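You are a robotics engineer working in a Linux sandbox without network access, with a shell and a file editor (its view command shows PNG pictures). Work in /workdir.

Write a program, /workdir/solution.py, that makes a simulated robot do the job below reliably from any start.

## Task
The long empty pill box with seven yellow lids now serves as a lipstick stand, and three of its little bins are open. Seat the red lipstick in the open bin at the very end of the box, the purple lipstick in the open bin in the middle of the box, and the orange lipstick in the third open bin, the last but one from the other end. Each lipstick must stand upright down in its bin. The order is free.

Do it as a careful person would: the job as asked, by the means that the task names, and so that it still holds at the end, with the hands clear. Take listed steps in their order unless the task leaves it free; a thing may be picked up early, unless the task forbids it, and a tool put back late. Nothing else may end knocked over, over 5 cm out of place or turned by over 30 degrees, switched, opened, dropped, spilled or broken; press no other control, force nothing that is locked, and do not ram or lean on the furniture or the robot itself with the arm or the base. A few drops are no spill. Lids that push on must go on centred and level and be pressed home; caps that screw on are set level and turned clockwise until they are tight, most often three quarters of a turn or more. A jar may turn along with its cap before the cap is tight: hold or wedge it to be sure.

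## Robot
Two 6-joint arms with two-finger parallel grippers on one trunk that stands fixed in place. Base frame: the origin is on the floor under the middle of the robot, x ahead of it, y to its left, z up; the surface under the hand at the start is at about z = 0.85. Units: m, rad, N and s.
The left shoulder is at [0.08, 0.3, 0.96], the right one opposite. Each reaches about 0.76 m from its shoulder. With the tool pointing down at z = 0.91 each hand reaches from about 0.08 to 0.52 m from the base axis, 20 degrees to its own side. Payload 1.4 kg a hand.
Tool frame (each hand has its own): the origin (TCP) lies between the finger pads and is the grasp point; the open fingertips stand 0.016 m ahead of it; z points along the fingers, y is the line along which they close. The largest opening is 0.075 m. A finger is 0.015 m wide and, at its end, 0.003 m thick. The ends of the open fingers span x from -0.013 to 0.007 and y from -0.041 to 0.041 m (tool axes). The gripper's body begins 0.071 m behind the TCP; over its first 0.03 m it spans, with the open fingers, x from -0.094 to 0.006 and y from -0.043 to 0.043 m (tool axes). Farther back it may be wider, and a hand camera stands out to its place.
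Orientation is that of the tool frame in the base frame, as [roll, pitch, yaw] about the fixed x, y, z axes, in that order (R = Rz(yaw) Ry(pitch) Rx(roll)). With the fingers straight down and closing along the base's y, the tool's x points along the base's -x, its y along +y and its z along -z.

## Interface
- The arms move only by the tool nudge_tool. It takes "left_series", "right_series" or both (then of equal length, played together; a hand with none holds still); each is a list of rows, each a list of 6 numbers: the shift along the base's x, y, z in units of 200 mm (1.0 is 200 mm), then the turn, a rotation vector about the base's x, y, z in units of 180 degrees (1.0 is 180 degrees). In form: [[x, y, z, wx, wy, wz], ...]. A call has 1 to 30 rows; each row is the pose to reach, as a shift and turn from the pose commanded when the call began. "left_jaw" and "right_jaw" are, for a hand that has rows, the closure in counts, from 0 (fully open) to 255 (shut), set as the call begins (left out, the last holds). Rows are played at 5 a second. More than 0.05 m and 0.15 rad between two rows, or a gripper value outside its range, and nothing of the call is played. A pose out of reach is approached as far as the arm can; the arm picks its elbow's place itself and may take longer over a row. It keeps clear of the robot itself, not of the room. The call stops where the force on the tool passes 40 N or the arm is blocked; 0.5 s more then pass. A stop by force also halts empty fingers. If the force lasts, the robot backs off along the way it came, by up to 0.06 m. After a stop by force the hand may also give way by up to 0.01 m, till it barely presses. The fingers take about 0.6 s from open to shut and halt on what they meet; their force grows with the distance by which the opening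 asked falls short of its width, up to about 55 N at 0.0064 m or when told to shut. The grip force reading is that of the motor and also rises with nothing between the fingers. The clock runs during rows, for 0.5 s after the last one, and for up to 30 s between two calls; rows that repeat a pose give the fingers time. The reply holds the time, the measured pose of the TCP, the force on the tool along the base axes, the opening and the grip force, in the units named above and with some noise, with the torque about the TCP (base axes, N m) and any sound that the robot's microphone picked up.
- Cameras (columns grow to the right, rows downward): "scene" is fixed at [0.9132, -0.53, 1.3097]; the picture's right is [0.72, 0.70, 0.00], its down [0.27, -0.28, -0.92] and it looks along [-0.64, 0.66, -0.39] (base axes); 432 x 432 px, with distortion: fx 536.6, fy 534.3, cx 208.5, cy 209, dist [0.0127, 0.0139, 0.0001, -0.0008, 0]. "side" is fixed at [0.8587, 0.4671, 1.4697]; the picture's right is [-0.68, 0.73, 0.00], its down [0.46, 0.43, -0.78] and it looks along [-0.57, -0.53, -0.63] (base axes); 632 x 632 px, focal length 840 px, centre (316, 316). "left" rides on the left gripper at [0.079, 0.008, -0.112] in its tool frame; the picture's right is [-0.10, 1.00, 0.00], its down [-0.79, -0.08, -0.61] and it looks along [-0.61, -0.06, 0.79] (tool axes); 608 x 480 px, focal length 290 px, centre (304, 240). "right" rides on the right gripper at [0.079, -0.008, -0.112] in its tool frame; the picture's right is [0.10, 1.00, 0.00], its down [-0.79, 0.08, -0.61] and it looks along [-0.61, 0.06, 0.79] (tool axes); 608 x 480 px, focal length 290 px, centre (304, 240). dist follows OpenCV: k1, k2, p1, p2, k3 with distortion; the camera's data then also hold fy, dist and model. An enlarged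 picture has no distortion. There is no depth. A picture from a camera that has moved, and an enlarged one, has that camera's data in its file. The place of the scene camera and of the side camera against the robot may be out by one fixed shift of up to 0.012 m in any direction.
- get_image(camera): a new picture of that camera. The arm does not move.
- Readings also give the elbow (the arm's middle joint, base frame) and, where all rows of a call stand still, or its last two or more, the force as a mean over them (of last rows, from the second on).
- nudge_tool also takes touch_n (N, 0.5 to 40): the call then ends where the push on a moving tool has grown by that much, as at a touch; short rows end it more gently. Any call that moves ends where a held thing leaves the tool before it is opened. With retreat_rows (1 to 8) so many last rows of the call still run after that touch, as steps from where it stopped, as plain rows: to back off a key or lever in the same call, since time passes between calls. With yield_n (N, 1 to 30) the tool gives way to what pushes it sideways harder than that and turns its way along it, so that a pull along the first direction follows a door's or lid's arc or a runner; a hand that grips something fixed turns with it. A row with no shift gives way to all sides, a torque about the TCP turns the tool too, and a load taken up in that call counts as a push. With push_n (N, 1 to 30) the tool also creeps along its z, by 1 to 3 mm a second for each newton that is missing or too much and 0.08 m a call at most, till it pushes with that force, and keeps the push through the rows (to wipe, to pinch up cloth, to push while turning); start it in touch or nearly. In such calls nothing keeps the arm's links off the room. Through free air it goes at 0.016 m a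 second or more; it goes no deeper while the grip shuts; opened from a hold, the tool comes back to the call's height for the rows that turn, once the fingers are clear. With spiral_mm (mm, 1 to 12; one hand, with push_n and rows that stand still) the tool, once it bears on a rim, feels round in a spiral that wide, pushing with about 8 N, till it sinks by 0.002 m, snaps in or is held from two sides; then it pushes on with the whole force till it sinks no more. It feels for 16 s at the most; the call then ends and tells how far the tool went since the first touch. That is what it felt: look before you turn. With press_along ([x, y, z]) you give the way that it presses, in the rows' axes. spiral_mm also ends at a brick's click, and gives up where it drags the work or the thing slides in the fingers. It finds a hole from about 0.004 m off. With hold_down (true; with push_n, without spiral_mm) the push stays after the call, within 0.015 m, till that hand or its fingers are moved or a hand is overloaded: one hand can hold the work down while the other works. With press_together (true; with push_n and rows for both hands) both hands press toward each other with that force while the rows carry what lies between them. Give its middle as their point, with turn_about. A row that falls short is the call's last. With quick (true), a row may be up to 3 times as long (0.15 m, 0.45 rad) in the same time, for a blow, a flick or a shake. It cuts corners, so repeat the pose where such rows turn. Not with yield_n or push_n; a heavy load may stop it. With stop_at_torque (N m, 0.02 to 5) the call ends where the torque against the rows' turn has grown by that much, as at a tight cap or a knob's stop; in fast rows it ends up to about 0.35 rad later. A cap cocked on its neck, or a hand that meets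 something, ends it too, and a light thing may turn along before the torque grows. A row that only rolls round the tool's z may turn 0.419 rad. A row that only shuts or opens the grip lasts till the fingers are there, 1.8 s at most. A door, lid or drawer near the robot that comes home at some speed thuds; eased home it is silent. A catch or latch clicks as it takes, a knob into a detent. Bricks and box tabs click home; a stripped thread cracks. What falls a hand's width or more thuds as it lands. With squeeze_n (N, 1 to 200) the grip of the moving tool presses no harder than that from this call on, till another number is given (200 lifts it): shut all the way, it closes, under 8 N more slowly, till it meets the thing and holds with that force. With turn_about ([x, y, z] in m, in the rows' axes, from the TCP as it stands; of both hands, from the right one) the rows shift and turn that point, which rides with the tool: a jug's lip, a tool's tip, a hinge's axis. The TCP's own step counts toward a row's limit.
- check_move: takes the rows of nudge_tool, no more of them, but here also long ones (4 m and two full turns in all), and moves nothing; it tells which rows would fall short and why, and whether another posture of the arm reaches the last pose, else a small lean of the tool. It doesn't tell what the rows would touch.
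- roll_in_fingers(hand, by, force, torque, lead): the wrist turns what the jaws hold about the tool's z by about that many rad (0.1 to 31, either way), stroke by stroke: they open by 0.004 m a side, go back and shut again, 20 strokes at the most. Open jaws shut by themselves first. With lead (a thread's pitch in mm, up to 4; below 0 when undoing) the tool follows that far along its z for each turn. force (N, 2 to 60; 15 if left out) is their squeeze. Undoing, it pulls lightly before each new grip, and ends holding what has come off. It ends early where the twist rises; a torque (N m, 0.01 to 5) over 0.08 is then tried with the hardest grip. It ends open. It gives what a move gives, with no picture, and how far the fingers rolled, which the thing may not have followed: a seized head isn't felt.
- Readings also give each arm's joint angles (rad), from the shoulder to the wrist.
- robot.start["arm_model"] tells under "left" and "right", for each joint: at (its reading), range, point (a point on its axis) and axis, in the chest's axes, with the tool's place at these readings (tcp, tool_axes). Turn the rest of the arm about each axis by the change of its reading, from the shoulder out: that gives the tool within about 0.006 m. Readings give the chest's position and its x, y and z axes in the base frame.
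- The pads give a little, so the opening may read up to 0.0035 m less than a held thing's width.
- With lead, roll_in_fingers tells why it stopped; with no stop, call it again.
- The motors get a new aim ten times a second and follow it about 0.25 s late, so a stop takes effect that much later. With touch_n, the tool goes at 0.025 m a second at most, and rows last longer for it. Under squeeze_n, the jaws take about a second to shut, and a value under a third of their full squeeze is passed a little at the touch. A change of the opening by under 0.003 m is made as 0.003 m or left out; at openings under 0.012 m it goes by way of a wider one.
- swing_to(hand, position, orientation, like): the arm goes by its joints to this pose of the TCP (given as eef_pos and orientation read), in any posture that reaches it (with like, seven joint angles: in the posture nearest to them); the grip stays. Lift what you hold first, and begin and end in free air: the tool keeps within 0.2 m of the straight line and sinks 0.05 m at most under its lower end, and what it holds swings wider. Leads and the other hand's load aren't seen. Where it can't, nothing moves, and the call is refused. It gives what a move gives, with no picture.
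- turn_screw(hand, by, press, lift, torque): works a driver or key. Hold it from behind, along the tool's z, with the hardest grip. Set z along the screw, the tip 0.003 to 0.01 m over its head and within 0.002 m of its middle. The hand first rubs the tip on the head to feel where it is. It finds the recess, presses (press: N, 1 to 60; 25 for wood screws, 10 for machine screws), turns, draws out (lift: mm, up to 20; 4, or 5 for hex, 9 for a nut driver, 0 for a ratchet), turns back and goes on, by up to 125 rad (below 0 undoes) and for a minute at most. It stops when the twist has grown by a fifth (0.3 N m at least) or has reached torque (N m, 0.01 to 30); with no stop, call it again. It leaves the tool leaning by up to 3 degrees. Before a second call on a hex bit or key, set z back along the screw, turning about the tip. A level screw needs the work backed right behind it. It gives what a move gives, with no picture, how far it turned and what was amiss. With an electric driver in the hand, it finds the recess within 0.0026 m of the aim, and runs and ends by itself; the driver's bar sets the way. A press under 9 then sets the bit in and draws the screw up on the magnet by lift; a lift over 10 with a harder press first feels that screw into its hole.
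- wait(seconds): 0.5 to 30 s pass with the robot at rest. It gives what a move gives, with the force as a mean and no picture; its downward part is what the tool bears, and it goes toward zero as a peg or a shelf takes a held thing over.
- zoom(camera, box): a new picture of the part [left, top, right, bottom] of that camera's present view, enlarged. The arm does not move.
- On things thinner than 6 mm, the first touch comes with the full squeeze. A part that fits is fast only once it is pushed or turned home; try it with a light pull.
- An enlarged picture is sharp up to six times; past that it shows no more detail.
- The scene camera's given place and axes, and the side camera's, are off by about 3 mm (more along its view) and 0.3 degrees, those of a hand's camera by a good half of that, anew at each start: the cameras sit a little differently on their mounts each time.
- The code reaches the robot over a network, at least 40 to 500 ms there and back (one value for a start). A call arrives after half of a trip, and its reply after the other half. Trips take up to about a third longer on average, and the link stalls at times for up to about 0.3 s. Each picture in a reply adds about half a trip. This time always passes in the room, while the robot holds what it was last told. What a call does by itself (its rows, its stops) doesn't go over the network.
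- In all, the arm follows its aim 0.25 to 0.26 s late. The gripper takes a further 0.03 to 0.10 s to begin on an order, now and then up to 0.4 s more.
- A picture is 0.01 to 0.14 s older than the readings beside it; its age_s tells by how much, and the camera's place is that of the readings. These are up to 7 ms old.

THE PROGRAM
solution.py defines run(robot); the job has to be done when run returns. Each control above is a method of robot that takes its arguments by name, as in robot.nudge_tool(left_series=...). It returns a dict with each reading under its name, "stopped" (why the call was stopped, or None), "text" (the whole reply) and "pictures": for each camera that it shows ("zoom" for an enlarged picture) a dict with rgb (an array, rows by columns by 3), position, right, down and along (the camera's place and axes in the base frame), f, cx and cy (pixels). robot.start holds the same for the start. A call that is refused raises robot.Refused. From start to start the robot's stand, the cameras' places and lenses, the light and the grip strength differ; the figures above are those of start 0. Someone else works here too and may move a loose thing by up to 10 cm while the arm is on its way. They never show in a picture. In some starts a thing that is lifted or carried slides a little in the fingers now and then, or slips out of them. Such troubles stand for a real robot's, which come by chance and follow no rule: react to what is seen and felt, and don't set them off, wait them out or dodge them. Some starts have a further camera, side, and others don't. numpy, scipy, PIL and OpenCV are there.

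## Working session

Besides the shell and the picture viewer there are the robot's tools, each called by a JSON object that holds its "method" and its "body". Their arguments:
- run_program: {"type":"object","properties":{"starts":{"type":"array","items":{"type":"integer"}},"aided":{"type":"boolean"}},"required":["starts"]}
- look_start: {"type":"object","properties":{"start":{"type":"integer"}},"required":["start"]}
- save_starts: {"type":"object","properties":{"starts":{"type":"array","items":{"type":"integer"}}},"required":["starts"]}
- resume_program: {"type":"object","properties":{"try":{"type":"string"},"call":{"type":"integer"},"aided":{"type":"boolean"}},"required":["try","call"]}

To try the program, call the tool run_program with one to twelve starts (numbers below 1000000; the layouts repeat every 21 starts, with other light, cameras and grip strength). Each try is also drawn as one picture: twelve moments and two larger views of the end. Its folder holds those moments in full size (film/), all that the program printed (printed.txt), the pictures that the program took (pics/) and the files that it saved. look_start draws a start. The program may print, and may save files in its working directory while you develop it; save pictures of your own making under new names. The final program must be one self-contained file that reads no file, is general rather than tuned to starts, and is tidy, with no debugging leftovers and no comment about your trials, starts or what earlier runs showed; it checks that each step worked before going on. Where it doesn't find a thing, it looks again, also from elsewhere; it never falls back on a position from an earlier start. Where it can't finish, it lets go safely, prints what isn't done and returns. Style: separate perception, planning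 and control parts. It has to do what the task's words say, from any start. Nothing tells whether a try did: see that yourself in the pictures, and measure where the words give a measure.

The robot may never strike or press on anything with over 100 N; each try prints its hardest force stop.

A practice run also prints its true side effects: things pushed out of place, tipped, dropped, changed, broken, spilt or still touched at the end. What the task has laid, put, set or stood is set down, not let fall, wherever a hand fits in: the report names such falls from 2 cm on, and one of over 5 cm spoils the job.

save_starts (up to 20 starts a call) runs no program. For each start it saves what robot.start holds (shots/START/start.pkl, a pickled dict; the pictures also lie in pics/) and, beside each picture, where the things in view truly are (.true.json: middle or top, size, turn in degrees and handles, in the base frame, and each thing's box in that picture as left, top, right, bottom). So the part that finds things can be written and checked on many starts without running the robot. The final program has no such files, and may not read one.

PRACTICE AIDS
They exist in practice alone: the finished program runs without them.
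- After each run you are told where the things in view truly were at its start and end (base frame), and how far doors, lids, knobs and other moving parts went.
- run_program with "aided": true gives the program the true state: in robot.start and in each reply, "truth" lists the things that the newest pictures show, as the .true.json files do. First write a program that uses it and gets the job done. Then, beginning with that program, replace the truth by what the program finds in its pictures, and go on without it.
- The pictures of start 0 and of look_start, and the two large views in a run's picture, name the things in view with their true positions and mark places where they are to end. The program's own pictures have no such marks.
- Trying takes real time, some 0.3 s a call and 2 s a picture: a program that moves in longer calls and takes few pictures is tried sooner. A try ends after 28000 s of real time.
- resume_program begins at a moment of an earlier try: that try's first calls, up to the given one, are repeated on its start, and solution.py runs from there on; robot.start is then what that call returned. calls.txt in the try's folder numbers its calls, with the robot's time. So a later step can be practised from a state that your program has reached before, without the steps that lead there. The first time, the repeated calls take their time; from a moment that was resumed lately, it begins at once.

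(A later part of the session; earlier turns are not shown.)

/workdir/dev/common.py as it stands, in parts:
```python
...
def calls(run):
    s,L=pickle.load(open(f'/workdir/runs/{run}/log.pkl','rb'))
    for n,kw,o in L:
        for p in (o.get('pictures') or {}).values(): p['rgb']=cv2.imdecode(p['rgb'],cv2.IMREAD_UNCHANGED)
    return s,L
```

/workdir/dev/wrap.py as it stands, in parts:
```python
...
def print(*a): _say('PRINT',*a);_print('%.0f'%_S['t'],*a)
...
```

{"method": "run_program", "body": {"starts": [40,41,42,43,44,45,46,47]}}

```text
start 40: the program ran to its end; ended at 301 s after 168 calls; force stops 0; side effects: none; picture: runs/011_start40/film.png
truly, at the start (base frame, m): red lipstick middle [0.48, 0.12, 0.882], turned -90.0 degrees; monday cell of the morning pill box top [0.58, 0.095, 0.853], turned -90.0 degrees; purple lipstick middle [0.48, 0.0, 0.882], turned -90.0 degrees; thursday cell of the morning pill box top [0.58, 0.0, 0.853], turned -90.0 degrees; orange lipstick middle [0.48, -0.12, 0.882], turned -90.0 degrees; saturday cell of the morning pill box top [0.58, -0.063, 0.853], turned -90.0 degrees; lipstick cap middle [0.48, -0.12, 0.899], turned -90.0 degrees; lipstick cap middle [0.48, 0.12, 0.899], turned -90.0 degrees; oils drawer middle [0.571, 0.314, 0.716], slid to 0.0 (shut 0.0, open 0.312); cuticle pusher middle [0.655, 0.298, 0.854], turned -86.0 degrees; sunday lid of the morning pill box middle [0.577, -0.095, 0.872], turned to -0.0 degrees (shut 0.0, open 115.0); rechargeable battery middle [0.672, -0.259, 0.857], turned 80.0 degrees; battery drawer middle [0.571, -0.164, 0.716], slid to 0.0 (shut 0.0, open 0.312); rechargeable battery middle [0.672, -0.199, 0.857], turned -82.0 degrees; monday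 lid of the morning pill box middle [0.611, 0.095, 0.892], turned to 115.0 degrees (shut 0.0, open 115.0); tuesday lid of the morning pill box middle [0.577, 0.064, 0.872], turned to -0.0 degrees (shut 0.0, open 115.0)
truly, at the end (base frame, m): red lipstick middle [0.577, 0.097, 0.885], turned 19.0 degrees; monday cell of the morning pill box top [0.58, 0.095, 0.853], turned -90.0 degrees; purple lipstick middle [0.579, 0.0, 0.885], turned -70.0 degrees; thursday cell of the morning pill box top [0.58, 0.0, 0.853], turned -90.0 degrees; orange lipstick middle [0.577, -0.061, 0.885], turned -108.0 degrees; saturday cell of the morning pill box top [0.58, -0.063, 0.853], turned -90.0 degrees; lipstick cap middle [0.577, 0.097, 0.902], turned 19.0 degrees; sunday lid of the morning pill box middle [0.577, -0.095, 0.872], turned to -0.0 degrees (shut 0.0, open 115.0); lipstick cap middle [0.577, -0.061, 0.902], turned -108.0 degrees; cuticle pusher middle [0.655, 0.298, 0.854], turned -86.0 degrees; rechargeable battery middle [0.672, -0.259, 0.857], turned 80.0 degrees; monday lid of the morning pill box middle [0.611, 0.095, 0.892], turned to 115.0 degrees (shut 0.0, open 115.0); tuesday lid of the morning pill box middle [0.577, 0.063, 0.872], turned to -0.0 degrees (shut 0.0, open 115.0); rechargeable battery middle [0.672, -0.199, 0.857], turned -82.0 degrees; rechargeable battery middle [0.688, -0.291, 0.857], turned -70.0 degrees; saturday lid of the morning pill box middle [0.611, -0.063, 0.892], turned to 115.0 degrees (shut 0.0, open 115.0)
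truly, parts that move: oils drawer slides from 0 (shut) to 312 (open) mm: 0 at the start, 0 to 0 on the way, 0 at the end; sunday lid of the morning pill box turns from 0 (shut) to 115 (open) degrees: -0 at the start, -0 to -0 on the way, -0 at the end; battery drawer slides from 0 (shut) to 312 (open) mm: 0 at the start, 0 to 0 on the way, 0 at the end; monday lid of the morning pill box turns from 0 (shut) to 115 (open) degrees: 115 at the start, 115 to 115 on the way, 115 at the end; tuesday lid of the morning pill box turns from 0 (shut) to 115 (open) degrees: -0 at the start, -0 to -0 on the way, -0 at the end; monday lid of the evening pill box turns from 0 (shut) to 115 (open) degrees: -0 at the start, -0 to -0 on the way, -0 at the end; saturday lid of the morning pill box turns from 0 (shut) to 115 (open) degrees: 115 at the start, 115 to 115 on the way, 115 at the end; wednesday lid of the morning pill box turns from 0 (shut) to 115 (open) degrees: -0 at the start, -0 to -0 on the way, -0 at the end
45 Looking afresh: stopped in row 7 (left hand): the held thing left the tool; the commanded pose is now the measured one.
301 All three lipsticks stand in their bins.

start 41: the program ran to its end; ended at 165 s after 78 calls; force stops 0; side effects: none; picture: runs/011_start41/film.png
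truly, at the start (base frame, m): red lipstick middle [0.48, 0.12, 0.882], turned -90.0 degrees; monday cell of the morning pill box top [0.58, 0.095, 0.853], turned -90.0 degrees; purple lipstick middle [0.48, 0.0, 0.882], turned -90.0 degrees; thursday cell of the morning pill box top [0.58, 0.0, 0.853], turned -90.0 degrees; orange lipstick middle [0.48, -0.12, 0.882], turned -90.0 degrees; saturday cell of the morning pill box top [0.58, -0.063, 0.853], turned -90.0 degrees; lipstick cap middle [0.48, 0.12, 0.899], turned -90.0 degrees; lipstick cap middle [0.48, -0.12, 0.899], turned -90.0 degrees; oils drawer middle [0.571, 0.314, 0.716], slid to 0.0 (shut 0.0, open 0.312); cuticle pusher middle [0.655, 0.298, 0.854], turned -86.0 degrees; sunday lid of the morning pill box middle [0.577, -0.095, 0.872], turned to -0.0 degrees (shut 0.0, open 115.0); battery drawer middle [0.571, -0.164, 0.716], slid to 0.0 (shut 0.0, open 0.312); monday lid of the morning pill box middle [0.611, 0.095, 0.892], turned to 115.0 degrees (shut 0.0, open 115.0); tuesday lid of the morning pill box middle [0.577, 0.064, 0.872], turned to -0.0 degrees (shut 0.0, open 115.0); lipstick cap middle [0.48, 0.0, 0.899], turned -90.0 degrees; monday lid of the evening pill box middle [0.466, -0.605, 0.872], turned to -0.0 degrees (shut 0.0, open 115.0)
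truly, at the end (base frame, m): red lipstick middle [0.578, 0.097, 0.885], turned -72.0 degrees; monday cell of the morning pill box top [0.58, 0.095, 0.853], turned -90.0 degrees; purple lipstick middle [0.576, 0.004, 0.885], turned -78.0 degrees; thursday cell of the morning pill box top [0.58, 0.0, 0.853], turned -90.0 degrees; orange lipstick middle [0.579, -0.065, 0.885], turned -112.0 degrees; saturday cell of the morning pill box top [0.58, -0.063, 0.853], turned -90.0 degrees; lipstick cap middle [0.578, 0.097, 0.902], turned -72.0 degrees; cuticle pusher middle [0.655, 0.298, 0.854], turned -86.0 degrees; sunday lid of the morning pill box middle [0.576, -0.095, 0.872], turned to -0.0 degrees (shut 0.0, open 115.0); lipstick cap middle [0.579, -0.065, 0.902], turned -112.0 degrees; monday lid of the morning pill box middle [0.611, 0.095, 0.892], turned to 115.0 degrees (shut 0.0, open 115.0); rechargeable battery middle [0.672, -0.259, 0.857], turned 80.0 degrees; tuesday lid of the morning pill box middle [0.576, 0.064, 0.872], turned to -0.0 degrees (shut 0.0, open 115.0); rechargeable battery middle [0.672, -0.199, 0.857], turned -82.0 degrees; rechargeable battery middle [0.688, -0.291, 0.857], turned -70.0 degrees; saturday lid of the morning pill box middle [0.611, -0.063, 0.892], turned to 115.0 degrees (shut 0.0, open 115.0)
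truly, parts that move: oils drawer slides from 0 (shut) to 312 (open) mm: 0 at the start, 0 to 0 on the way, 0 at the end; sunday lid of the morning pill box turns from 0 (shut) to 115 (open) degrees: -0 at the start, -0 to -0 on the way, -0 at the end; battery drawer slides from 0 (shut) to 312 (open) mm: 0 at the start, 0 to 0 on the way, 0 at the end; monday lid of the morning pill box turns from 0 (shut) to 115 (open) degrees: 115 at the start, 115 to 115 on the way, 115 at the end; tuesday lid of the morning pill box turns from 0 (shut) to 115 (open) degrees: -0 at the start, -0 to -0 on the way, -0 at the end; monday lid of the evening pill box turns from 0 (shut) to 115 (open) degrees: -0 at the start, -0 to -0 on the way, -0 at the end; saturday lid of the morning pill box turns from 0 (shut) to 115 (open) degrees: 115 at the start, 115 to 115 on the way, 115 at the end; wednesday lid of the morning pill box turns from 0 (shut) to 115 (open) degrees: -0 at the start, -0 to -0 on the way, -0 at the end
164 All three lipsticks stand in their bins.

start 42: the program ran to its end; ended at 178 s after 98 calls; force stops 0; side effects: none; picture: runs/011_start42/film.png
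truly, at the start (base frame, m): red lipstick middle [0.48, 0.17, 0.882], turned -90.0 degrees; monday cell of the morning pill box top [0.58, 0.145, 0.853], turned -90.0 degrees; purple lipstick middle [0.48, 0.05, 0.882], turned -90.0 degrees; thursday cell of the morning pill box top [0.58, 0.05, 0.853], turned -90.0 degrees; orange lipstick middle [0.48, -0.07, 0.882], turned -90.0 degrees; saturday cell of the morning pill box top [0.58, -0.013, 0.853], turned -90.0 degrees; lipstick cap middle [0.48, 0.17, 0.899], turned -90.0 degrees; lipstick cap middle [0.48, -0.07, 0.899], turned -90.0 degrees; oils drawer middle [0.571, 0.364, 0.716], slid to 0.0 (shut 0.0, open 0.312); tuesday lid of the morning pill box middle [0.577, 0.114, 0.872], turned to -0.0 degrees (shut 0.0, open 115.0); lipstick cap middle [0.48, 0.05, 0.899], turned -90.0 degrees; monday lid of the morning pill box middle [0.611, 0.145, 0.892], turned to 115.0 degrees (shut 0.0, open 115.0); wednesday lid of the morning pill box middle [0.577, 0.082, 0.872], turned to -0.0 degrees (shut 0.0, open 115.0); rechargeable battery middle [0.672, -0.209, 0.857], turned 80.0 degrees; battery drawer middle [0.571, -0.114, 0.716], slid to 0.0 (shut 0.0, open 0.312); sunday lid of the morning pill box middle [0.577, -0.045, 0.872], turned to -0.0 degrees (shut 0.0, open 115.0)
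truly, at the end (base frame, m): red lipstick middle [0.576, 0.147, 0.885], turned -70.0 degrees; monday cell of the morning pill box top [0.58, 0.145, 0.853], turned -90.0 degrees; purple lipstick middle [0.576, 0.05, 0.885], turned -68.0 degrees; thursday cell of the morning pill box top [0.58, 0.05, 0.853], turned -90.0 degrees; orange lipstick middle [0.578, -0.014, 0.885], turned -111.0 degrees; saturday cell of the morning pill box top [0.58, -0.013, 0.853], turned -90.0 degrees; lipstick cap middle [0.576, 0.147, 0.902], turned -70.0 degrees; monday lid of the morning pill box middle [0.611, 0.145, 0.892], turned to 115.0 degrees (shut 0.0, open 115.0); tuesday lid of the morning pill box middle [0.576, 0.114, 0.872], turned to -0.0 degrees (shut 0.0, open 115.0); cuticle pusher middle [0.655, 0.348, 0.854], turned -86.0 degrees; wednesday lid of the morning pill box middle [0.576, 0.082, 0.872], turned to -0.0 degrees (shut 0.0, open 115.0); monday lid of the evening pill box middle [0.466, -0.555, 0.872], turned to -0.0 degrees (shut 0.0, open 115.0); lipstick cap middle [0.576, 0.05, 0.902], turned -68.0 degrees; rechargeable battery middle [0.672, -0.209, 0.857], turned 80.0 degrees; calcium tablet middle [0.658, -0.417, 0.857], turned -90.0 degrees; rechargeable battery middle [0.688, -0.241, 0.857], turned -70.0 degrees
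truly, parts that move: oils drawer slides from 0 (shut) to 312 (open) mm: 0 at the start, 0 to 0 on the way, 0 at the end; tuesday lid of the morning pill box turns from 0 (shut) to 115 (open) degrees: -0 at the start, -0 to -0 on the way, -0 at the end; monday lid of the morning pill box turns from 0 (shut) to 115 (open) degrees: 115 at the start, 115 to 115 on the way, 115 at the end; wednesday lid of the morning pill box turns from 0 (shut) to 115 (open) degrees: -0 at the start, -0 to -0 on the way, -0 at the end; battery drawer slides from 0 (shut) to 312 (open) mm: 0 at the start, 0 to 0 on the way, 0 at the end; sunday lid of the morning pill box turns from 0 (shut) to 115 (open) degrees: -0 at the start, -0 to -0 on the way, -0 at the end; toothbrush switch slides from 0 (shut) to 8 (open) mm: -0 at the start, -0 to -0 on the way, -0 at the end; monday lid of the evening pill box turns from 0 (shut) to 115 (open) degrees: -0 at the start, -0 to -0 on the way, -0 at the end
178 All three lipsticks stand in their bins.

start 43: the program ran to its end; ended at 156 s after 79 calls; force stops 0; side effects: none; picture: runs/011_start43/film.png
truly, at the start (base frame, m): red lipstick middle [0.53, 0.12, 0.882], turned -90.0 degrees; monday cell of the morning pill box top [0.63, 0.095, 0.853], turned -90.0 degrees; purple lipstick middle [0.53, 0.0, 0.882], turned -90.0 degrees; thursday cell of the morning pill box top [0.63, 0.0, 0.853], turned -90.0 degrees; orange lipstick middle [0.53, -0.12, 0.882], turned -90.0 degrees; saturday cell of the morning pill box top [0.63, -0.063, 0.853], turned -90.0 degrees; lipstick cap middle [0.53, 0.12, 0.899], turned -90.0 degrees; lipstick cap middle [0.53, -0.12, 0.899], turned -90.0 degrees; oils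 drawer middle [0.621, 0.314, 0.716], slid to 0.0 (shut 0.0, open 0.312); sunday lid of the morning pill box middle [0.627, -0.095, 0.872], turned to -0.0 degrees (shut 0.0, open 115.0); battery drawer middle [0.621, -0.164, 0.716], slid to 0.0 (shut 0.0, open 0.312); cuticle pusher middle [0.705, 0.298, 0.854], turned -86.0 degrees; monday lid of the evening pill box middle [0.516, -0.605, 0.872], turned to -0.0 degrees (shut 0.0, open 115.0); rechargeable battery middle [0.722, -0.259, 0.857], turned 80.0 degrees; lipstick cap middle [0.53, 0.0, 0.899], turned -90.0 degrees; tuesday lid of the morning pill box middle [0.627, 0.064, 0.872], turned to -0.0 degrees (shut 0.0, open 115.0)
truly, at the end (base frame, m): red lipstick middle [0.627, 0.097, 0.885], turned -73.0 degrees; monday cell of the morning pill box top [0.63, 0.095, 0.853], turned -90.0 degrees; purple lipstick middle [0.629, 0.001, 0.885], turned -110.0 degrees; thursday cell of the morning pill box top [0.63, 0.0, 0.853], turned -90.0 degrees; orange lipstick middle [0.629, -0.065, 0.885], turned -102.0 degrees; saturday cell of the morning pill box top [0.63, -0.063, 0.853], turned -90.0 degrees; lipstick cap middle [0.627, 0.097, 0.902], turned -73.0 degrees; sunday lid of the morning pill box middle [0.627, -0.095, 0.872], turned to -0.0 degrees (shut 0.0, open 115.0); lipstick cap middle [0.629, -0.065, 0.902], turned -102.0 degrees; cuticle pusher middle [0.705, 0.298, 0.854], turned -86.0 degrees; monday lid of the morning pill box middle [0.661, 0.095, 0.892], turned to 115.0 degrees (shut 0.0, open 115.0); rechargeable battery middle [0.722, -0.259, 0.857], turned 80.0 degrees; tuesday lid of the morning pill box middle [0.627, 0.064, 0.872], turned to -0.0 degrees (shut 0.0, open 115.0);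 saturday lid of the morning pill box middle [0.661, -0.063, 0.892], turned to 115.0 degrees (shut 0.0, open 115.0); rechargeable battery middle [0.722, -0.199, 0.857], turned -82.0 degrees; friday lid of the morning pill box middle [0.627, -0.032, 0.872], turned to -0.0 degrees (shut 0.0, open 115.0)
truly, parts that move: oils drawer slides from 0 (shut) to 312 (open) mm: 0 at the start, 0 to 0 on the way, 0 at the end; sunday lid of the morning pill box turns from 0 (shut) to 115 (open) degrees: -0 at the start, -0 to -0 on the way, -0 at the end; battery drawer slides from 0 (shut) to 312 (open) mm: 0 at the start, 0 to 0 on the way, 0 at the end; monday lid of the evening pill box turns from 0 (shut) to 115 (open) degrees: -0 at the start, -0 to -0 on the way, -0 at the end; tuesday lid of the morning pill box turns from 0 (shut) to 115 (open) degrees: -0 at the start, -0 to -0 on the way, -0 at the end; monday lid of the morning pill box turns from 0 (shut) to 115 (open) degrees: 115 at the start, 115 to 115 on the way, 115 at the end; saturday lid of the morning pill box turns from 0 (shut) to 115 (open) degrees: 115 at the start, 115 to 115 on the way, 115 at the end; wednesday lid of the morning pill box turns from 0 (shut) to 115 (open) degrees: -0 at the start, -0 to -0 on the way, -0 at the end
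156 All three lipsticks stand in their bins.

start 44: the program ran to its end; ended at 148 s after 79 calls; force stops 0; side effects: none; picture: runs/011_start44/film.png
truly, at the start (base frame, m): red lipstick middle [0.48, 0.12, 0.882], turned -90.0 degrees; monday cell of the morning pill box top [0.58, 0.095, 0.853], turned -90.0 degrees; purple lipstick middle [0.48, 0.0, 0.882], turned -90.0 degrees; thursday cell of the morning pill box top [0.58, 0.0, 0.853], turned -90.0 degrees; orange lipstick middle [0.48, -0.12, 0.882], turned -90.0 degrees; saturday cell of the morning pill box top [0.58, -0.063, 0.853], turned -90.0 degrees; lipstick cap middle [0.48, 0.12, 0.899], turned -90.0 degrees; lipstick cap middle [0.48, -0.12, 0.899], turned -90.0 degrees; oils drawer middle [0.571, 0.314, 0.716], slid to 0.0 (shut 0.0, open 0.312); cuticle pusher middle [0.655, 0.298, 0.854], turned -86.0 degrees; sunday lid of the morning pill box middle [0.577, -0.095, 0.872], turned to -0.0 degrees (shut 0.0, open 115.0); rechargeable battery middle [0.672, -0.259, 0.857], turned 80.0 degrees; battery drawer middle [0.571, -0.164, 0.716], slid to 0.0 (shut 0.0, open 0.312); rechargeable battery middle [0.688, -0.291, 0.857], turned -70.0 degrees; rechargeable battery middle [0.672, -0.199, 0.857], turned -82.0 degrees; monday lid of the morning pill box middle [0.611, 0.095, 0.892], turned to 115.0 degrees (shut 0.0, open 115.0)
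truly, at the end (base frame, m): red lipstick middle [0.577, 0.097, 0.885], turned -78.0 degrees; monday cell of the morning pill box top [0.58, 0.095, 0.853], turned -90.0 degrees; purple lipstick middle [0.575, -0.001, 0.885], turned -109.0 degrees; thursday cell of the morning pill box top [0.58, 0.0, 0.853], turned -90.0 degrees; orange lipstick middle [0.578, -0.065, 0.885], turned -108.0 degrees; saturday cell of the morning pill box top [0.58, -0.063, 0.853], turned -90.0 degrees; lipstick cap middle [0.577, 0.097, 0.902], turned -78.0 degrees; sunday lid of the morning pill box middle [0.576, -0.095, 0.872], turned to -0.0 degrees (shut 0.0, open 115.0); lipstick cap middle [0.578, -0.065, 0.902], turned -108.0 degrees; cuticle pusher middle [0.655, 0.298, 0.854], turned -86.0 degrees; rechargeable battery middle [0.672, -0.259, 0.857], turned 80.0 degrees; monday lid of the morning pill box middle [0.611, 0.095, 0.892], turned to 115.0 degrees (shut 0.0, open 115.0); rechargeable battery middle [0.672, -0.199, 0.857], turned -82.0 degrees; rechargeable battery middle [0.688, -0.291, 0.857], turned -70.0 degrees; saturday lid of the morning pill box middle [0.611, -0.063, 0.892], turned to 115.0 degrees (shut 0.0, open 115.0); tuesday lid of the morning pill box middle [0.576, 0.064, 0.872], turned to -0.0 degrees (shut 0.0, open 115.0)
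truly, parts that move: oils drawer slides from 0 (shut) to 312 (open) mm: 0 at the start, 0 to 0 on the way, 0 at the end; sunday lid of the morning pill box turns from 0 (shut) to 115 (open) degrees: -0 at the start, -0 to -0 on the way, -0 at the end; battery drawer slides from 0 (shut) to 312 (open) mm: 0 at the start, 0 to 0 on the way, 0 at the end; monday lid of the morning pill box turns from 0 (shut) to 115 (open) degrees: 115 at the start, 115 to 115 on the way, 115 at the end; monday lid of the evening pill box turns from 0 (shut) to 115 (open) degrees: -0 at the start, -0 to -0 on the way, -0 at the end; tuesday lid of the morning pill box turns from 0 (shut) to 115 (open) degrees: -0 at the start, -0 to -0 on the way, -0 at the end; wednesday lid of the morning pill box turns from 0 (shut) to 115 (open) degrees: -0 at the start, -0 to -0 on the way, -0 at the end; thursday lid of the morning pill box turns from 0 (shut) to 115 (open) degrees: 115 at the start, 115 to 115 on the way, 115 at the end
148 All three lipsticks stand in their bins.

start 45: the program ran to its end; ended at 163 s after 83 calls; force stops 0; side effects: none; picture: runs/011_start45/film.png
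truly, at the start (base frame, m): red lipstick middle [0.48, 0.17, 0.882], turned -90.0 degrees; monday cell of the morning pill box top [0.58, 0.145, 0.853], turned -90.0 degrees; purple lipstick middle [0.48, 0.05, 0.882], turned -90.0 degrees; thursday cell of the morning pill box top [0.58, 0.05, 0.853], turned -90.0 degrees; orange lipstick middle [0.48, -0.07, 0.882], turned -90.0 degrees; saturday cell of the morning pill box top [0.58, -0.013, 0.853], turned -90.0 degrees; lipstick cap middle [0.48, 0.17, 0.899], turned -90.0 degrees; lipstick cap middle [0.48, -0.07, 0.899], turned -90.0 degrees; oils drawer middle [0.571, 0.364, 0.716], slid to 0.0 (shut 0.0, open 0.312); tuesday lid of the morning pill box middle [0.577, 0.114, 0.872], turned to -0.0 degrees (shut 0.0, open 115.0); monday lid of the morning pill box middle [0.611, 0.145, 0.892], turned to 115.0 degrees (shut 0.0, open 115.0); lipstick cap middle [0.48, 0.05, 0.899], turned -90.0 degrees; monday lid of the evening pill box middle [0.466, -0.555, 0.872], turned to -0.0 degrees (shut 0.0, open 115.0); cuticle pusher middle [0.655, 0.348, 0.854], turned -86.0 degrees; wednesday lid of the morning pill box middle [0.577, 0.082, 0.872], turned to -0.0 degrees (shut 0.0, open 115.0); battery drawer middle [0.571, -0.114, 0.716], slid to 0.0 (shut 0.0, open 0.312)
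truly, at the end (base frame, m): red lipstick middle [0.579, 0.145, 0.885], turned -80.0 degrees; monday cell of the morning pill box top [0.58, 0.145, 0.853], turned -90.0 degrees; purple lipstick middle [0.579, 0.053, 0.885], turned -70.0 degrees; thursday cell of the morning pill box top [0.58, 0.05, 0.853], turned -90.0 degrees; orange lipstick middle [0.576, -0.014, 0.885], turned -111.0 degrees; saturday cell of the morning pill box top [0.58, -0.013, 0.853], turned -90.0 degrees; lipstick cap middle [0.579, 0.145, 0.902], turned -80.0 degrees; monday lid of the morning pill box middle [0.611, 0.145, 0.892], turned to 115.0 degrees (shut 0.0, open 115.0); tuesday lid of the morning pill box middle [0.576, 0.114, 0.872], turned to -0.0 degrees (shut 0.0, open 115.0); cuticle pusher middle [0.655, 0.348, 0.854], turned -86.0 degrees; wednesday lid of the morning pill box middle [0.576, 0.082, 0.872], turned to -0.0 degrees (shut 0.0, open 115.0); lipstick cap middle [0.579, 0.053, 0.902], turned -70.0 degrees; monday lid of the evening pill box middle [0.466, -0.555, 0.872], turned to -0.0 degrees (shut 0.0, open 115.0); rechargeable battery middle [0.672, -0.209, 0.857], turned 80.0 degrees; calcium tablet middle [0.658, -0.417, 0.857], turned -90.0 degrees; rechargeable battery middle [0.688, -0.241, 0.857], turned -70.0 degrees
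truly, parts that move: oils drawer slides from 0 (shut) to 312 (open) mm: 0 at the start, 0 to 0 on the way, 0 at the end; tuesday lid of the morning pill box turns from 0 (shut) to 115 (open) degrees: -0 at the start, -0 to -0 on the way, -0 at the end; monday lid of the morning pill box turns from 0 (shut) to 115 (open) degrees: 115 at the start, 115 to 115 on the way, 115 at the end; monday lid of the evening pill box turns from 0 (shut) to 115 (open) degrees: -0 at the start, -0 to -0 on the way, -0 at the end; wednesday lid of the morning pill box turns from 0 (shut) to 115 (open) degrees: -0 at the start, -0 to -0 on the way, -0 at the end; battery drawer slides from 0 (shut) to 312 (open) mm: 0 at the start, 0 to 0 on the way, 0 at the end; sunday lid of the morning pill box turns from 0 (shut) to 115 (open) degrees: -0 at the start, -0 to -0 on the way, -0 at the end; toothbrush switch slides from 0 (shut) to 8 (open) mm: -0 at the start, -0 to -0 on the way, -0 at the end
163 All three lipsticks stand in their bins.

start 46: the program ran to its end; ended at 326 s after 199 calls; force stops 1, the hardest at 40 N; side effects: morning was pushed out of place; picture: runs/011_start46/film.png
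truly, at the start (base frame, m): red lipstick middle [0.53, 0.12, 0.882], turned -90.0 degrees; monday cell of the morning pill box top [0.63, 0.095, 0.853], turned -90.0 degrees; purple lipstick middle [0.53, 0.0, 0.882], turned -90.0 degrees; thursday cell of the morning pill box top [0.63, 0.0, 0.853], turned -90.0 degrees; orange lipstick middle [0.53, -0.12, 0.882], turned -90.0 degrees; saturday cell of the morning pill box top [0.63, -0.063, 0.853], turned -90.0 degrees; lipstick cap middle [0.53, -0.12, 0.899], turned -90.0 degrees; lipstick cap middle [0.53, 0.12, 0.899], turned -90.0 degrees; oils drawer middle [0.621, 0.314, 0.716], slid to 0.0 (shut 0.0, open 0.312); sunday lid of the morning pill box middle [0.627, -0.095, 0.872], turned to -0.0 degrees (shut 0.0, open 115.0); cuticle pusher middle [0.705, 0.298, 0.854], turned -86.0 degrees; battery drawer middle [0.621, -0.164, 0.716], slid to 0.0 (shut 0.0, open 0.312); rechargeable battery middle [0.722, -0.259, 0.857], turned 80.0 degrees; lipstick cap middle [0.53, 0.0, 0.899], turned -90.0 degrees; monday lid of the evening pill box middle [0.516, -0.605, 0.872], turned to -0.0 degrees (shut 0.0, open 115.0); tuesday lid of the morning pill box middle [0.627, 0.064, 0.872], turned to -0.0 degrees (shut 0.0, open 115.0)
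truly, at the end (base frame, m): red lipstick middle [0.542, 0.141, 0.879], turned -103.0 degrees; monday cell of the morning pill box top [0.556, 0.145, 0.853], turned -96.0 degrees; purple lipstick middle [0.54, 0.056, 0.885], turned 3.0 degrees; thursday cell of the morning pill box top [0.546, 0.051, 0.853], turned -96.0 degrees; orange lipstick middle [0.525, -0.019, 0.879], turned -95.0 degrees; saturday cell of the morning pill box top [0.54, -0.012, 0.853], turned -96.0 degrees; lipstick cap middle [0.526, 0.142, 0.886], turned -103.0 degrees; monday lid of the morning pill box middle [0.587, 0.142, 0.892], turned to 115.0 degrees (shut 0.0, open 115.0); tuesday lid of the morning pill box middle [0.55, 0.114, 0.872], turned to -0.0 degrees (shut 0.0, open 115.0); wednesday lid of the morning pill box middle [0.546, 0.083, 0.872], turned to -0.0 degrees (shut 0.0, open 115.0); lipstick cap middle [0.54, 0.056, 0.902], turned 4.0 degrees; sunday lid of the morning pill box middle [0.533, -0.043, 0.872], turned to -0.0 degrees (shut 0.0, open 115.0); lipstick cap middle [0.508, -0.019, 0.882], turned -95.0 degrees; morning pill box middle [0.546, 0.051, 0.86], turned -96.0 degrees; thursday lid of the morning pill box middle [0.577, 0.047, 0.892], turned to 115.0 degrees (shut 0.0, open 115.0); cuticle pusher middle [0.705, 0.298, 0.854], turned -86.0 degrees
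truly, parts that move: oils drawer slides from 0 (shut) to 312 (open) mm: 0 at the start, 0 to 0 on the way, 0 at the end; sunday lid of the morning pill box turns from 0 (shut) to 115 (open) degrees: -0 at the start, -0 to -0 on the way, -0 at the end; battery drawer slides from 0 (shut) to 312 (open) mm: 0 at the start, 0 to 0 on the way, 0 at the end; monday lid of the evening pill box turns from 0 (shut) to 115 (open) degrees: -0 at the start, -0 to -0 on the way, -0 at the end; tuesday lid of the morning pill box turns from 0 (shut) to 115 (open) degrees: -0 at the start, -0 to -0 on the way, -0 at the end; monday lid of the morning pill box turns from 0 (shut) to 115 (open) degrees: 115 at the start, 115 to 115 on the way, 115 at the end; saturday lid of the morning pill box turns from 0 (shut) to 115 (open) degrees: 115 at the start, 115 to 115 on the way, 115 at the end; wednesday lid of the morning pill box turns from 0 (shut) to 115 (open) degrees: -0 at the start, -0 to -0 on the way, -0 at the end
84 Looking afresh: stopped in row 2 (right hand): the force on the tool passed its limit at 40 N (the readings are from after the stop); the commanded pose is now the measured one.
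188 Looking afresh: a pose is out of reach.
317 Looking afresh: there is no way to take the orange lipstick.
324 Looking afresh: there is no way to take the orange lipstick.
324 Looking afresh: there is no way to take the orange lipstick.
324 Not seated: orange.

start 47: the program ran to its end; ended at 153 s after 87 calls; force stops 0; side effects: none; picture: runs/011_start47/film.png
truly, at the start (base frame, m): red lipstick middle [0.48, 0.12, 0.882], turned -90.0 degrees; monday cell of the morning pill box top [0.58, 0.095, 0.853], turned -90.0 degrees; purple lipstick middle [0.48, 0.0, 0.882], turned -90.0 degrees; thursday cell of the morning pill box top [0.58, 0.0, 0.853], turned -90.0 degrees; orange lipstick middle [0.48, -0.12, 0.882], turned -90.0 degrees; saturday cell of the morning pill box top [0.58, -0.063, 0.853], turned -90.0 degrees; lipstick cap middle [0.48, -0.12, 0.899], turned -90.0 degrees; lipstick cap middle [0.48, 0.12, 0.899], turned -90.0 degrees; oils drawer middle [0.571, 0.314, 0.716], slid to 0.0 (shut 0.0, open 0.312); sunday lid of the morning pill box middle [0.577, -0.095, 0.872], turned to -0.0 degrees (shut 0.0, open 115.0); battery drawer middle [0.571, -0.164, 0.716], slid to 0.0 (shut 0.0, open 0.312); rechargeable battery middle [0.672, -0.259, 0.857], turned 80.0 degrees; rechargeable battery middle [0.688, -0.291, 0.857], turned -70.0 degrees; rechargeable battery middle [0.672, -0.199, 0.857], turned -82.0 degrees; monday lid of the morning pill box middle [0.611, 0.095, 0.892], turned to 115.0 degrees (shut 0.0, open 115.0); tuesday lid of the morning pill box middle [0.577, 0.064, 0.872], turned to -0.0 degrees (shut 0.0, open 115.0)
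truly, at the end (base frame, m): red lipstick middle [0.58, 0.096, 0.885], turned -78.0 degrees; monday cell of the morning pill box top [0.58, 0.095, 0.853], turned -90.0 degrees; purple lipstick middle [0.579, 0.001, 0.885], turned -70.0 degrees; thursday cell of the morning pill box top [0.58, 0.0, 0.853], turned -90.0 degrees; orange lipstick middle [0.577, -0.063, 0.885], turned -101.0 degrees; saturday cell of the morning pill box top [0.58, -0.063, 0.853], turned -90.0 degrees; lipstick cap middle [0.58, 0.096, 0.902], turned -78.0 degrees; sunday lid of the morning pill box middle [0.577, -0.095, 0.872], turned to -0.0 degrees (shut 0.0, open 115.0); lipstick cap middle [0.577, -0.063, 0.902], turned -101.0 degrees; cuticle pusher middle [0.655, 0.298, 0.854], turned -86.0 degrees; rechargeable battery middle [0.672, -0.259, 0.857], turned 80.0 degrees; monday lid of the morning pill box middle [0.611, 0.095, 0.892], turned to 115.0 degrees (shut 0.0, open 115.0); rechargeable battery middle [0.672, -0.199, 0.857], turned -82.0 degrees; saturday lid of the morning pill box middle [0.611, -0.063, 0.892], turned to 115.0 degrees (shut 0.0, open 115.0); tuesday lid of the morning pill box middle [0.577, 0.063, 0.872], turned to -0.0 degrees (shut 0.0, open 115.0); rechargeable battery middle [0.688, -0.291, 0.857], turned -70.0 degrees
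truly, parts that move: oils drawer slides from 0 (shut) to 312 (open) mm: 0 at the start, 0 to 0 on the way, 0 at the end; sunday lid of the morning pill box turns from 0 (shut) to 115 (open) degrees: -0 at the start, -0 to -0 on the way, -0 at the end; battery drawer slides from 0 (shut) to 312 (open) mm: 0 at the start, 0 to 0 on the way, 0 at the end; monday lid of the morning pill box turns from 0 (shut) to 115 (open) degrees: 115 at the start, 115 to 115 on the way, 115 at the end; tuesday lid of the morning pill box turns from 0 (shut) to 115 (open) degrees: -0 at the start, -0 to -0 on the way, -0 at the end; saturday lid of the morning pill box turns from 0 (shut) to 115 (open) degrees: 115 at the start, 115 to 115 on the way, 115 at the end; wednesday lid of the morning pill box turns from 0 (shut) to 115 (open) degrees: -0 at the start, -0 to -0 on the way, -0 at the end; thursday lid of the morning pill box turns from 0 (shut) to 115 (open) degrees: 115 at the start, 115 to 115 on the way, 115 at the end
153 All three lipsticks stand in their bins.
```

```bash
cd /workdir; cut -c1-170 runs/011_start46/trace.txt | awk '$1>60 && $1<112' | grep -v nudge; echo ....; cut -c1-170 runs/011_start46/trace.txt | awk '$1>=112' | grep -E "PICK|PUT|PRINT|INSP|STOP|shut|sunk"
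```

```text
  60.5 #30   follow right to [456.2 -29.0 966.3] miss [-0.2 -0.7 1.3] [-0.3 -0.0 0.1] op 50.0
  60.5 #31   box ('[620.3 14.1 858.7]', '[3.8 0.8 0.1]', '0.91')
  60.5 #31   error right [-8.0 -2.5 -15.3] [-2.3 3.0 -0.2]
  60.5 #31   lip orange ('[519.7 -113.3 850.0]', '[0.6 -0.2 57.3]', '0.91')
  60.5 #31   lip purple ('[520.7 7.4 849.1]', '[1.1 0.8 57.3]', '0.95')
  63.2 #32   follow right to [489.3 -3.6 930.1] miss [0.2 -0.1 2.1] [0.2 -0.1 0.1] op 50.0
  63.2 #33   lip purple ('[524.1 6.3 847.7]', '[2.3 1.2 57.2]', '0.99')
  65.5 #34   follow right to [526.2 7.4 899.7] miss [-0.6 -0.3 1.0] [0.2 -0.1 -0.1] op 50.0
  65.5 #35   lip purple ('[520.7 4.8 850.0]', '[-0.2 0.4 57.3]', '0.99')
  67.7 #38   lip purple ('[520.7 5.1 851.1]', '[0.2 0.8 57.3]', '0.99')
  71.9 #39 shut 0.0192
  74.0 #40   follow right to [519.9 5.0 939.6] miss [1.3 1.0 4.4] [0.4 -0.6 -0.1] op 19.2
  74.0 #41   box ('[621.9 5.2 851.9]', '[-0.1 -0.1 -0.2]', '0.92')
  74.0 #41   error right [-8.0 -2.5 -17.0] [-2.3 3.1 -0.2]
  74.0 #41   held purple ('[518.5 3.7 882.9]', '[0.2 -0.1 57.3]', 'slid', '[0.3 -1.6 0.5]', '0.5')
  74.0 #41   lip orange None
  74.0 #41 PUT purple right lean 50 th 50 az -0 at [621.7 5.3 853.0] ax [0.0 0.0 1.0] op 0.050 sc 2.95
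  79.6 #42   follow right to [621.7 5.6 941.6] miss [1.7 0.1 7.1] [0.4 -0.9 -0.1] op 19.2
  79.6 #43   box ('[627.2 5.9 851.5]', '[-0.2 -0.4 -0.3]', '0.94')
  79.6 #43   error right [-8.0 -2.5 -18.5] [-2.1 3.5 -0.2]
  79.6 #43   held purple ('[619.5 4.3 883.7]', '[0.6 1.9 57.3]', 'slid', '[0.6 -0.7 1.2]', '1.8')
  83.7 #47 STOPPED stopped in row 2 (right hand): the force on the tool passed its limit at 40 N (the readings are from after the stop); the commanded pose is now the mea
  83.7 #47 PRINT Looking afresh: stopped in row 2 (right hand): the force on the tool passed its limit at 40 N (the readings are from after the stop); the commanded pose 
  83.7 #47 CLEAR_HANDS
  85.3 #48   follow right to [623.5 6.2 940.0] miss [5.1 3.0 24.0] [0.9 -1.5 0.3] op 19.2
  90.3 #49   follow right to [528.2 -2.8 940.0] miss [3.4 2.2 5.0] [0.8 -0.9 0.3] op 19.2
  97.1 #56 sunk [522.3 -6.7 914.8] to 882.0
 102.5 #58   follow right to [450.2 -31.9 979.5] miss [2.1 0.8 2.9] [0.4 -0.3 0.0] op 50.3
 106.9 #59   follow right to [410.0 -290.0 1040.0] miss [2.7 0.4 2.4] [0.9 -0.2 0.1] op 50.3
 106.9 #59 SURVEY
 106.9 #63   box ('[624.2 -0.9 852.7]', '[0.1 -0.0 0.3]', '0.92')
 106.9 #63   lip purple ('[528.0 -14.2 850.0]', '[-0.0 -0.0 57.3]', '0.98')
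 106.9 #63   lip orange ('[525.6 -120.7 850.0]', '[-0.1 -0.0 57.3]', '0.99')
 106.9 #63   box ('[628.7 6.8 848.5]', '[0.2 0.2 0.1]', '0.93')
 106.9 #63   lip purple ('[528.0 -14.8 850.0]', '[-0.1 0.1 57.3]', '0.97')
 106.9 #63   lip orange ('[525.0 -121.1 850.0]', '[-0.1 0.1 57.3]', '0.99')
 106.9 #63   box ('[627.4 -3.7 844.4]', '[1.0 -0.2 -0.6]', '0.88')
 106.9 #63   error left [-9.1 0.1 -0.6] [1.6 0.6 -0.1]
 106.9 #63   lip purple ('[527.8 -16.7 850.0]', '[0.1 0.0 57.3]', '0.98')
 106.9 #63   lip orange ('[525.4 -123.3 850.0]', '[0.1 -0.1 57.3]', '0.97')
 106.9 #63   box ('[625.3 -16.3 823.4]', '[-3.7 -0.2 0.3]', '0.87')
 106.9 #63   error right [-8.1 -0.5 -9.0] [1.6 3.8 -0.0]
 106.9 #63   lip purple ('[526.9 -15.2 850.0]', '[-0.1 0.1 57.3]', '0.97')
 106.9 #63   lip orange ('[523.3 -122.6 849.9]', '[-0.3 0.0 57.3]', '0.95')
 106.9 #63 SEARCH
 106.9 #63 PICK orange right lean 45 th 45 az 10 at [525.6 -120.7 850.0] ax [-0.0 0.0 1.0] op 0.050 sc 2.99
....
 127.7 #73 shut 0.0192
 129.6 #75 PUT orange right lean 46 th 46 az 2 at [624.3 -59.3 853.0] ax [-0.0 -0.0 1.0] op 0.050 sc 2.97
 143.6 #87 sunk [620.7 -59.4 908.2] to 909.8
 149.6 #91 PICK purple left lean 50 th 50 az -20 at [527.5 -9.6 850.0] ax [0.0 0.0 1.0] op 0.050 sc 2.96
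 177.8 #108 shut 0.0196
 179.7 #110 PUT purple left lean 48 th 48 az -10 at [622.0 -3.8 853.0] ax [0.0 -0.0 1.0] op 0.050 sc 2.80
 187.9 #115 PRINT Looking afresh: a pose is out of reach.
 199.2 #121 sunk [528.3 -6.1 920.6] to 882.0
 209.0 #128 PICK purple right lean 35 th 19 az 67 at [524.0 -1.5 873.3] ax [-0.1 -0.8 0.6] op 0.050 sc 0.46
 237.2 #140 shut 0.0196
 239.2 #142 PUT purple right lean 30 th 30 az 2 at [526.4 -182.0 850.0] ax [0.0 0.0 1.0] op 0.050 sc 2.96
 254.1 #151 sunk [519.7 -183.1 901.5] to 881.1
 259.7 #155 PICK purple left lean 55 th 55 az -30 at [522.2 -180.9 850.0] ax [-0.0 -0.0 1.0] op 0.050 sc 2.93
 292.1 #172 shut 0.02
 294.1 #174 PUT purple left lean 53 th 53 az -5 at [545.3 50.8 853.0] ax [-0.0 -0.0 1.0] op 0.050 sc 2.96
 309.1 #183 sunk [545.0 46.2 902.2] to 905.3
 314.6 #187 INSPECT
 317.4 #189 PICK orange None
 317.4 #189 PRINT Looking afresh: there is no way to take the orange lipstick.
 323.5 #195 PICK orange None
 323.5 #195 PRINT Looking afresh: there is no way to take the orange lipstick.
 323.5 #199 PICK orange None
 323.5 #199 PRINT Looking afresh: there is no way to take the orange lipstick.
 323.5 #199 PRINT Not seated: orange.
```

View /workdir/runs/011_start46/film.png

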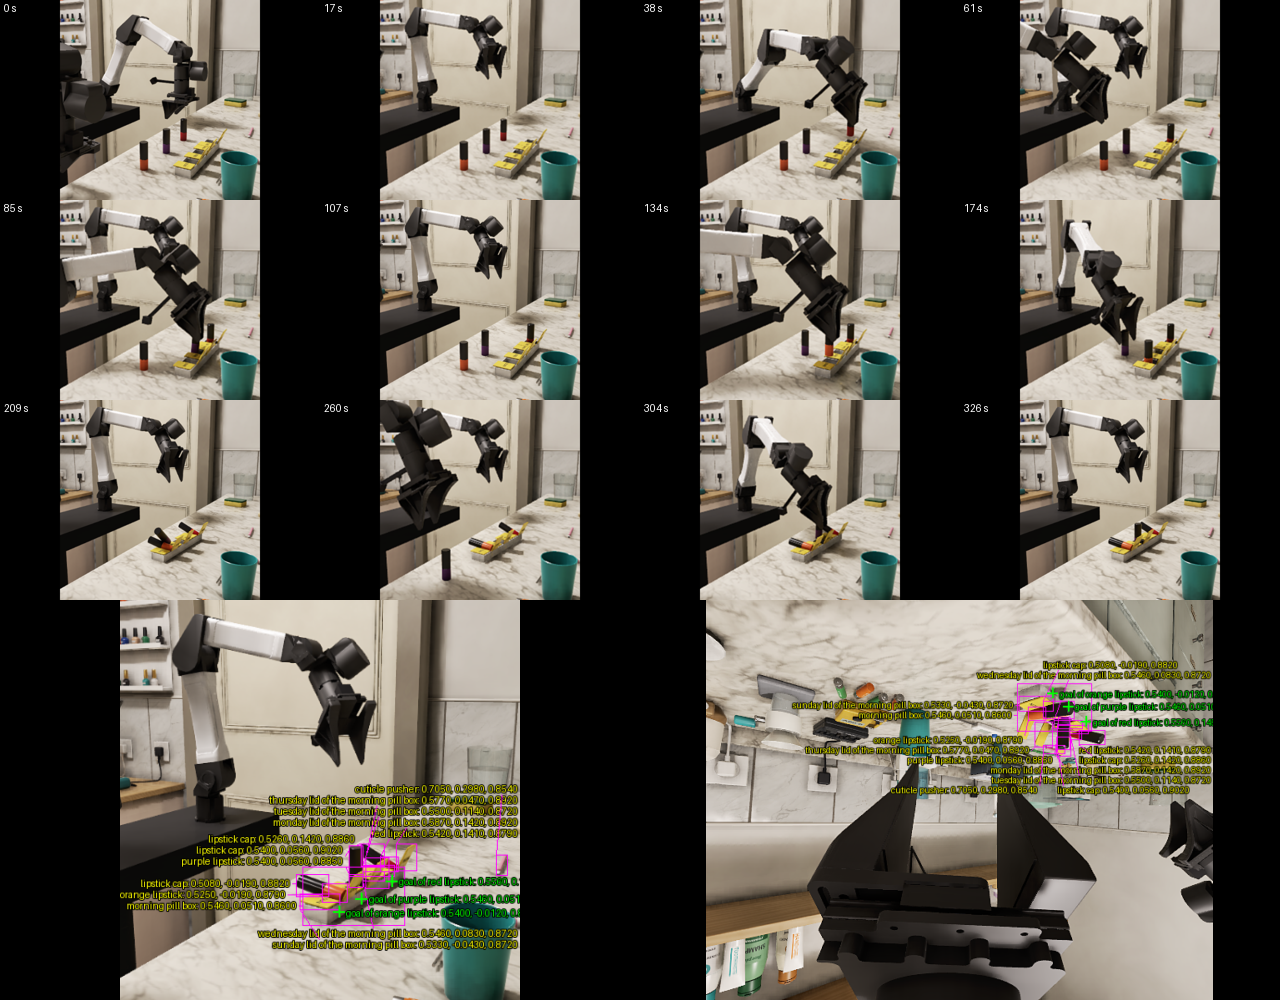

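```bash
cd /workdir; cut -c1-150 runs/011_start46/trace.txt | awk '($1>79 && $1<84)||($1>179.6 && $1<200)'; cat > /tmp/a.py <<'E'
import sys;sys.path.insert(0,'/workdir/dev')
from common import *
s,L=calls('011_start46')
for i,side in ((42,'right'),(44,'right'),(45,'right'),(46,'right'),(47,'right'),(111,'left'),(113,'left'),(114,'left'),(115,'left'),(116,'left'),(117,'left')):
    n,kw,o=L[i-1]
    if n!='nudge_tool': continue
    r=np.array(kw[side+'_series'][-1]);print(i,(r[:3]*200).round(1),(r[3:]*180).round(2),o[side+'_eef_pos'],o[side+'_orientation'],o[side+'_joint angles'],o[side+'_force'],[v for k,v in o.items() if 'reach' in k])
E
python /tmp/a.py
```

```text
  79.6 #42   follow right to [621.7 5.6 941.6] miss [1.7 0.1 7.1] [0.4 -0.9 -0.1] op 19.2
  79.6 #43   box ('[627.2 5.9 851.5]', '[-0.2 -0.4 -0.3]', '0.94')
  79.6 #43   error right [-8.0 -2.5 -18.5] [-2.1 3.5 -0.2]
  79.6 #43   held purple ('[619.5 4.3 883.7]', '[0.6 1.9 57.3]', 'slid', '[0.6 -0.7 1.2]', '1.8')
  80.8 #44   nudge [6.6 0.2 7.3] at [625.3 2.1 927.7]
  81.8 #45   nudge [1.3 3.7 12.6] at [627.5 4.5 932.9]
  82.8 #46   nudge [-0.9 1.3 7.4] at [623.4 2.8 925.1]
  83.7 #47 STOPPED stopped in row 2 (right hand): the force on the tool passed its limit at 40 N (the readings are from after the stop); the commanded
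  83.7 #47 PRINT Looking afresh: stopped in row 2 (right hand): the force on the tool passed its limit at 40 N (the readings are from after the stop);
  83.7 #47 CLEAR_HANDS
 179.7 #109   follow left to [522.0 -17.8 940.6] miss [-0.4 0.0 5.9] [-0.5 -0.7 -0.0] op 19.6
 179.7 #110   box ('[622.5 -4.1 850.9]', '[-0.2 -0.3 0.0]', '0.93')
 179.7 #110   error left [-9.1 0.1 -4.9] [3.0 -0.7 -0.1]
 179.7 #110   held purple ('[522.5 -17.9 880.8]', '[-0.6 -0.5 57.3]', 'slid', '[0.3 -1.0 -0.9]', '1.8')
 179.7 #110 PUT purple left lean 48 th 48 az -10 at [622.0 -3.8 853.0] ax [0.0 -0.0 1.0] op 0.050 sc 2.80
 184.6 #111   follow left to [618.5 -1.0 932.2] miss [-0.9 1.1 1.9] [0.0 -0.2 -0.4] op 19.6
 184.6 #112   box ('[626.8 -2.0 848.9]', '[0.2 -0.8 0.7]', '0.95')
 184.6 #112   error left [-9.1 0.1 -3.6] [2.8 0.1 -0.1]
 184.6 #112   held purple ('[616.9 -2.5 878.0]', '[1.9 0.2 57.3]', 'slid', '[0.1 -0.4 -0.0]', '1.1')
 186.1 #113   follow left to [626.5 -2.1 944.6] miss [8.0 -2.1 23.3] [-1.0 -2.9 -0.3] op 19.6
 187.1 #114   nudge [8.0 -2.1 23.3] at [613.9 3.8 909.8]
 187.9 #115 PRINT Looking afresh: a pose is out of reach.
 187.9 #115 CLEAR_HANDS
 189.5 #116   follow left to [620.9 1.3 940.0] miss [11.1 -8.8 42.5] [-3.0 -3.8 -0.5] op 19.6
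 195.3 #117   follow left to [527.5 -9.6 940.0] miss [2.4 -5.6 18.9] [-2.8 -1.6 -0.5] op 19.6
 196.3 #118   nudge [-0.0 -0.0 -5.0] at [525.5 -5.3 920.8]
 197.3 #119   nudge [-0.0 -0.0 -5.0] at [526.4 -6.0 920.6]
 198.2 #120   nudge [-0.0 -0.0 -5.0] at [527.9 -7.0 920.3]
 199.2 #121 sunk [528.3 -6.1 920.6] to 882.0
42 [102.3  -2.4 -11.3] [ -0.14   2.4  -20.81] [0.628, 0.0081, 0.9515] [3.091, 0.906, 3.106] [0.579, 1.098, 0.0, 0.482, 0.737, 1.995, 0.401] [-10.9, -7.5, -2.2] []
44 [6.6 0.2 7.3] [ 1.9  -0.62 -0.13] [0.6333, 0.0046, 0.9462] [3.084, 0.895, 3.088] [0.569, 1.162, 0.0, 0.367, 0.794, 1.991, 0.41] [-14.7, -9.4, -3.6] []
45 [ 1.3  3.7 12.6] [ 1.62 -1.25  0.58] [0.6355, 0.007, 0.9514] [3.049, 0.904, 3.07] [0.565, 1.157, 0.0, 0.367, 0.78, 1.972, 0.41] [-3.9, -2.9, -5.0] []
46 [-0.9  1.3  7.4] [ 0.41 -0.66  0.04] [0.6314, 0.0053, 0.9436] [3.067, 0.881, 3.086] [0.565, 1.141, 0.0, 0.412, 0.777, 1.969, 0.414] [-21.9, -13.4, -9.2] []
47 [ 3.2  3.  15.2] [ 0.97 -2.01 -0.08] [0.6315, 0.0087, 0.9407] [3.063, 0.88, 3.084] [0.569, 1.161, 0.0, 0.384, 0.785, 1.967, 0.417] [6.7, 3.5, 0.2] []
111 [ 97.7  21.4 -23.2] [ 1.93  4.47 10.81] [0.6286, -0.0022, 0.9351] [-3.068, 0.805, 3.032] [0.527, 1.175, 0.0, 0.346, 0.84, 1.798, 0.293] [-4.3, 0.9, -0.3] []
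113 [-14.3  12.2 -44.1] [5.02 5.86 0.12] [0.6276, -0.0001, 0.9249] [-3.094, 0.785, 3.019] [0.529, 1.213, 0.0, 0.297, 0.874, 1.808, 0.291] [-2.0, 1.2, 4.1] []
114 [ 8.  -2.1 23.3] [-0.95 -2.88 -0.12] [0.623, 0.0037, 0.9134] [-3.128, 0.752, 2.998] [0.529, 1.262, 0.0, 0.227, 0.935, 1.817, 0.288] [-0.9, -0.6, 1.4] []
115 [12.6 -5.9 34.8] [-2.59 -4.57 -0.29] [0.63, 0.0012, 0.9256] [-3.107, 0.796, 3.017] [0.529, 1.25, 0.0, 0.223, 0.904, 1.822, 0.288] [-1.2, 1.4, 2.2] ['row 1 (row 1: the arm is stretched; short by 0.038 m and 0.087 rad)']
116 [-36.1  21.1 -62.2] [ 6.75 11.57 -0.  ] [0.6189, 0.01, 0.9011] [3.119, 0.722, 2.984] [0.529, 1.204, 0.0, 0.375, 0.881, 1.836, 0.286] [1.8, -1.7, 6.1] []
117 [-59.4 -33.6  70.9] [-10.   -15.07 -11.77] [0.5342, -0.004, 0.9247] [-3.128, 0.848, 2.812] [0.614, 0.606, 0.0, 1.443, 0.262, 1.77, 0.19] [5.7, -2.9, 2.7] []
```

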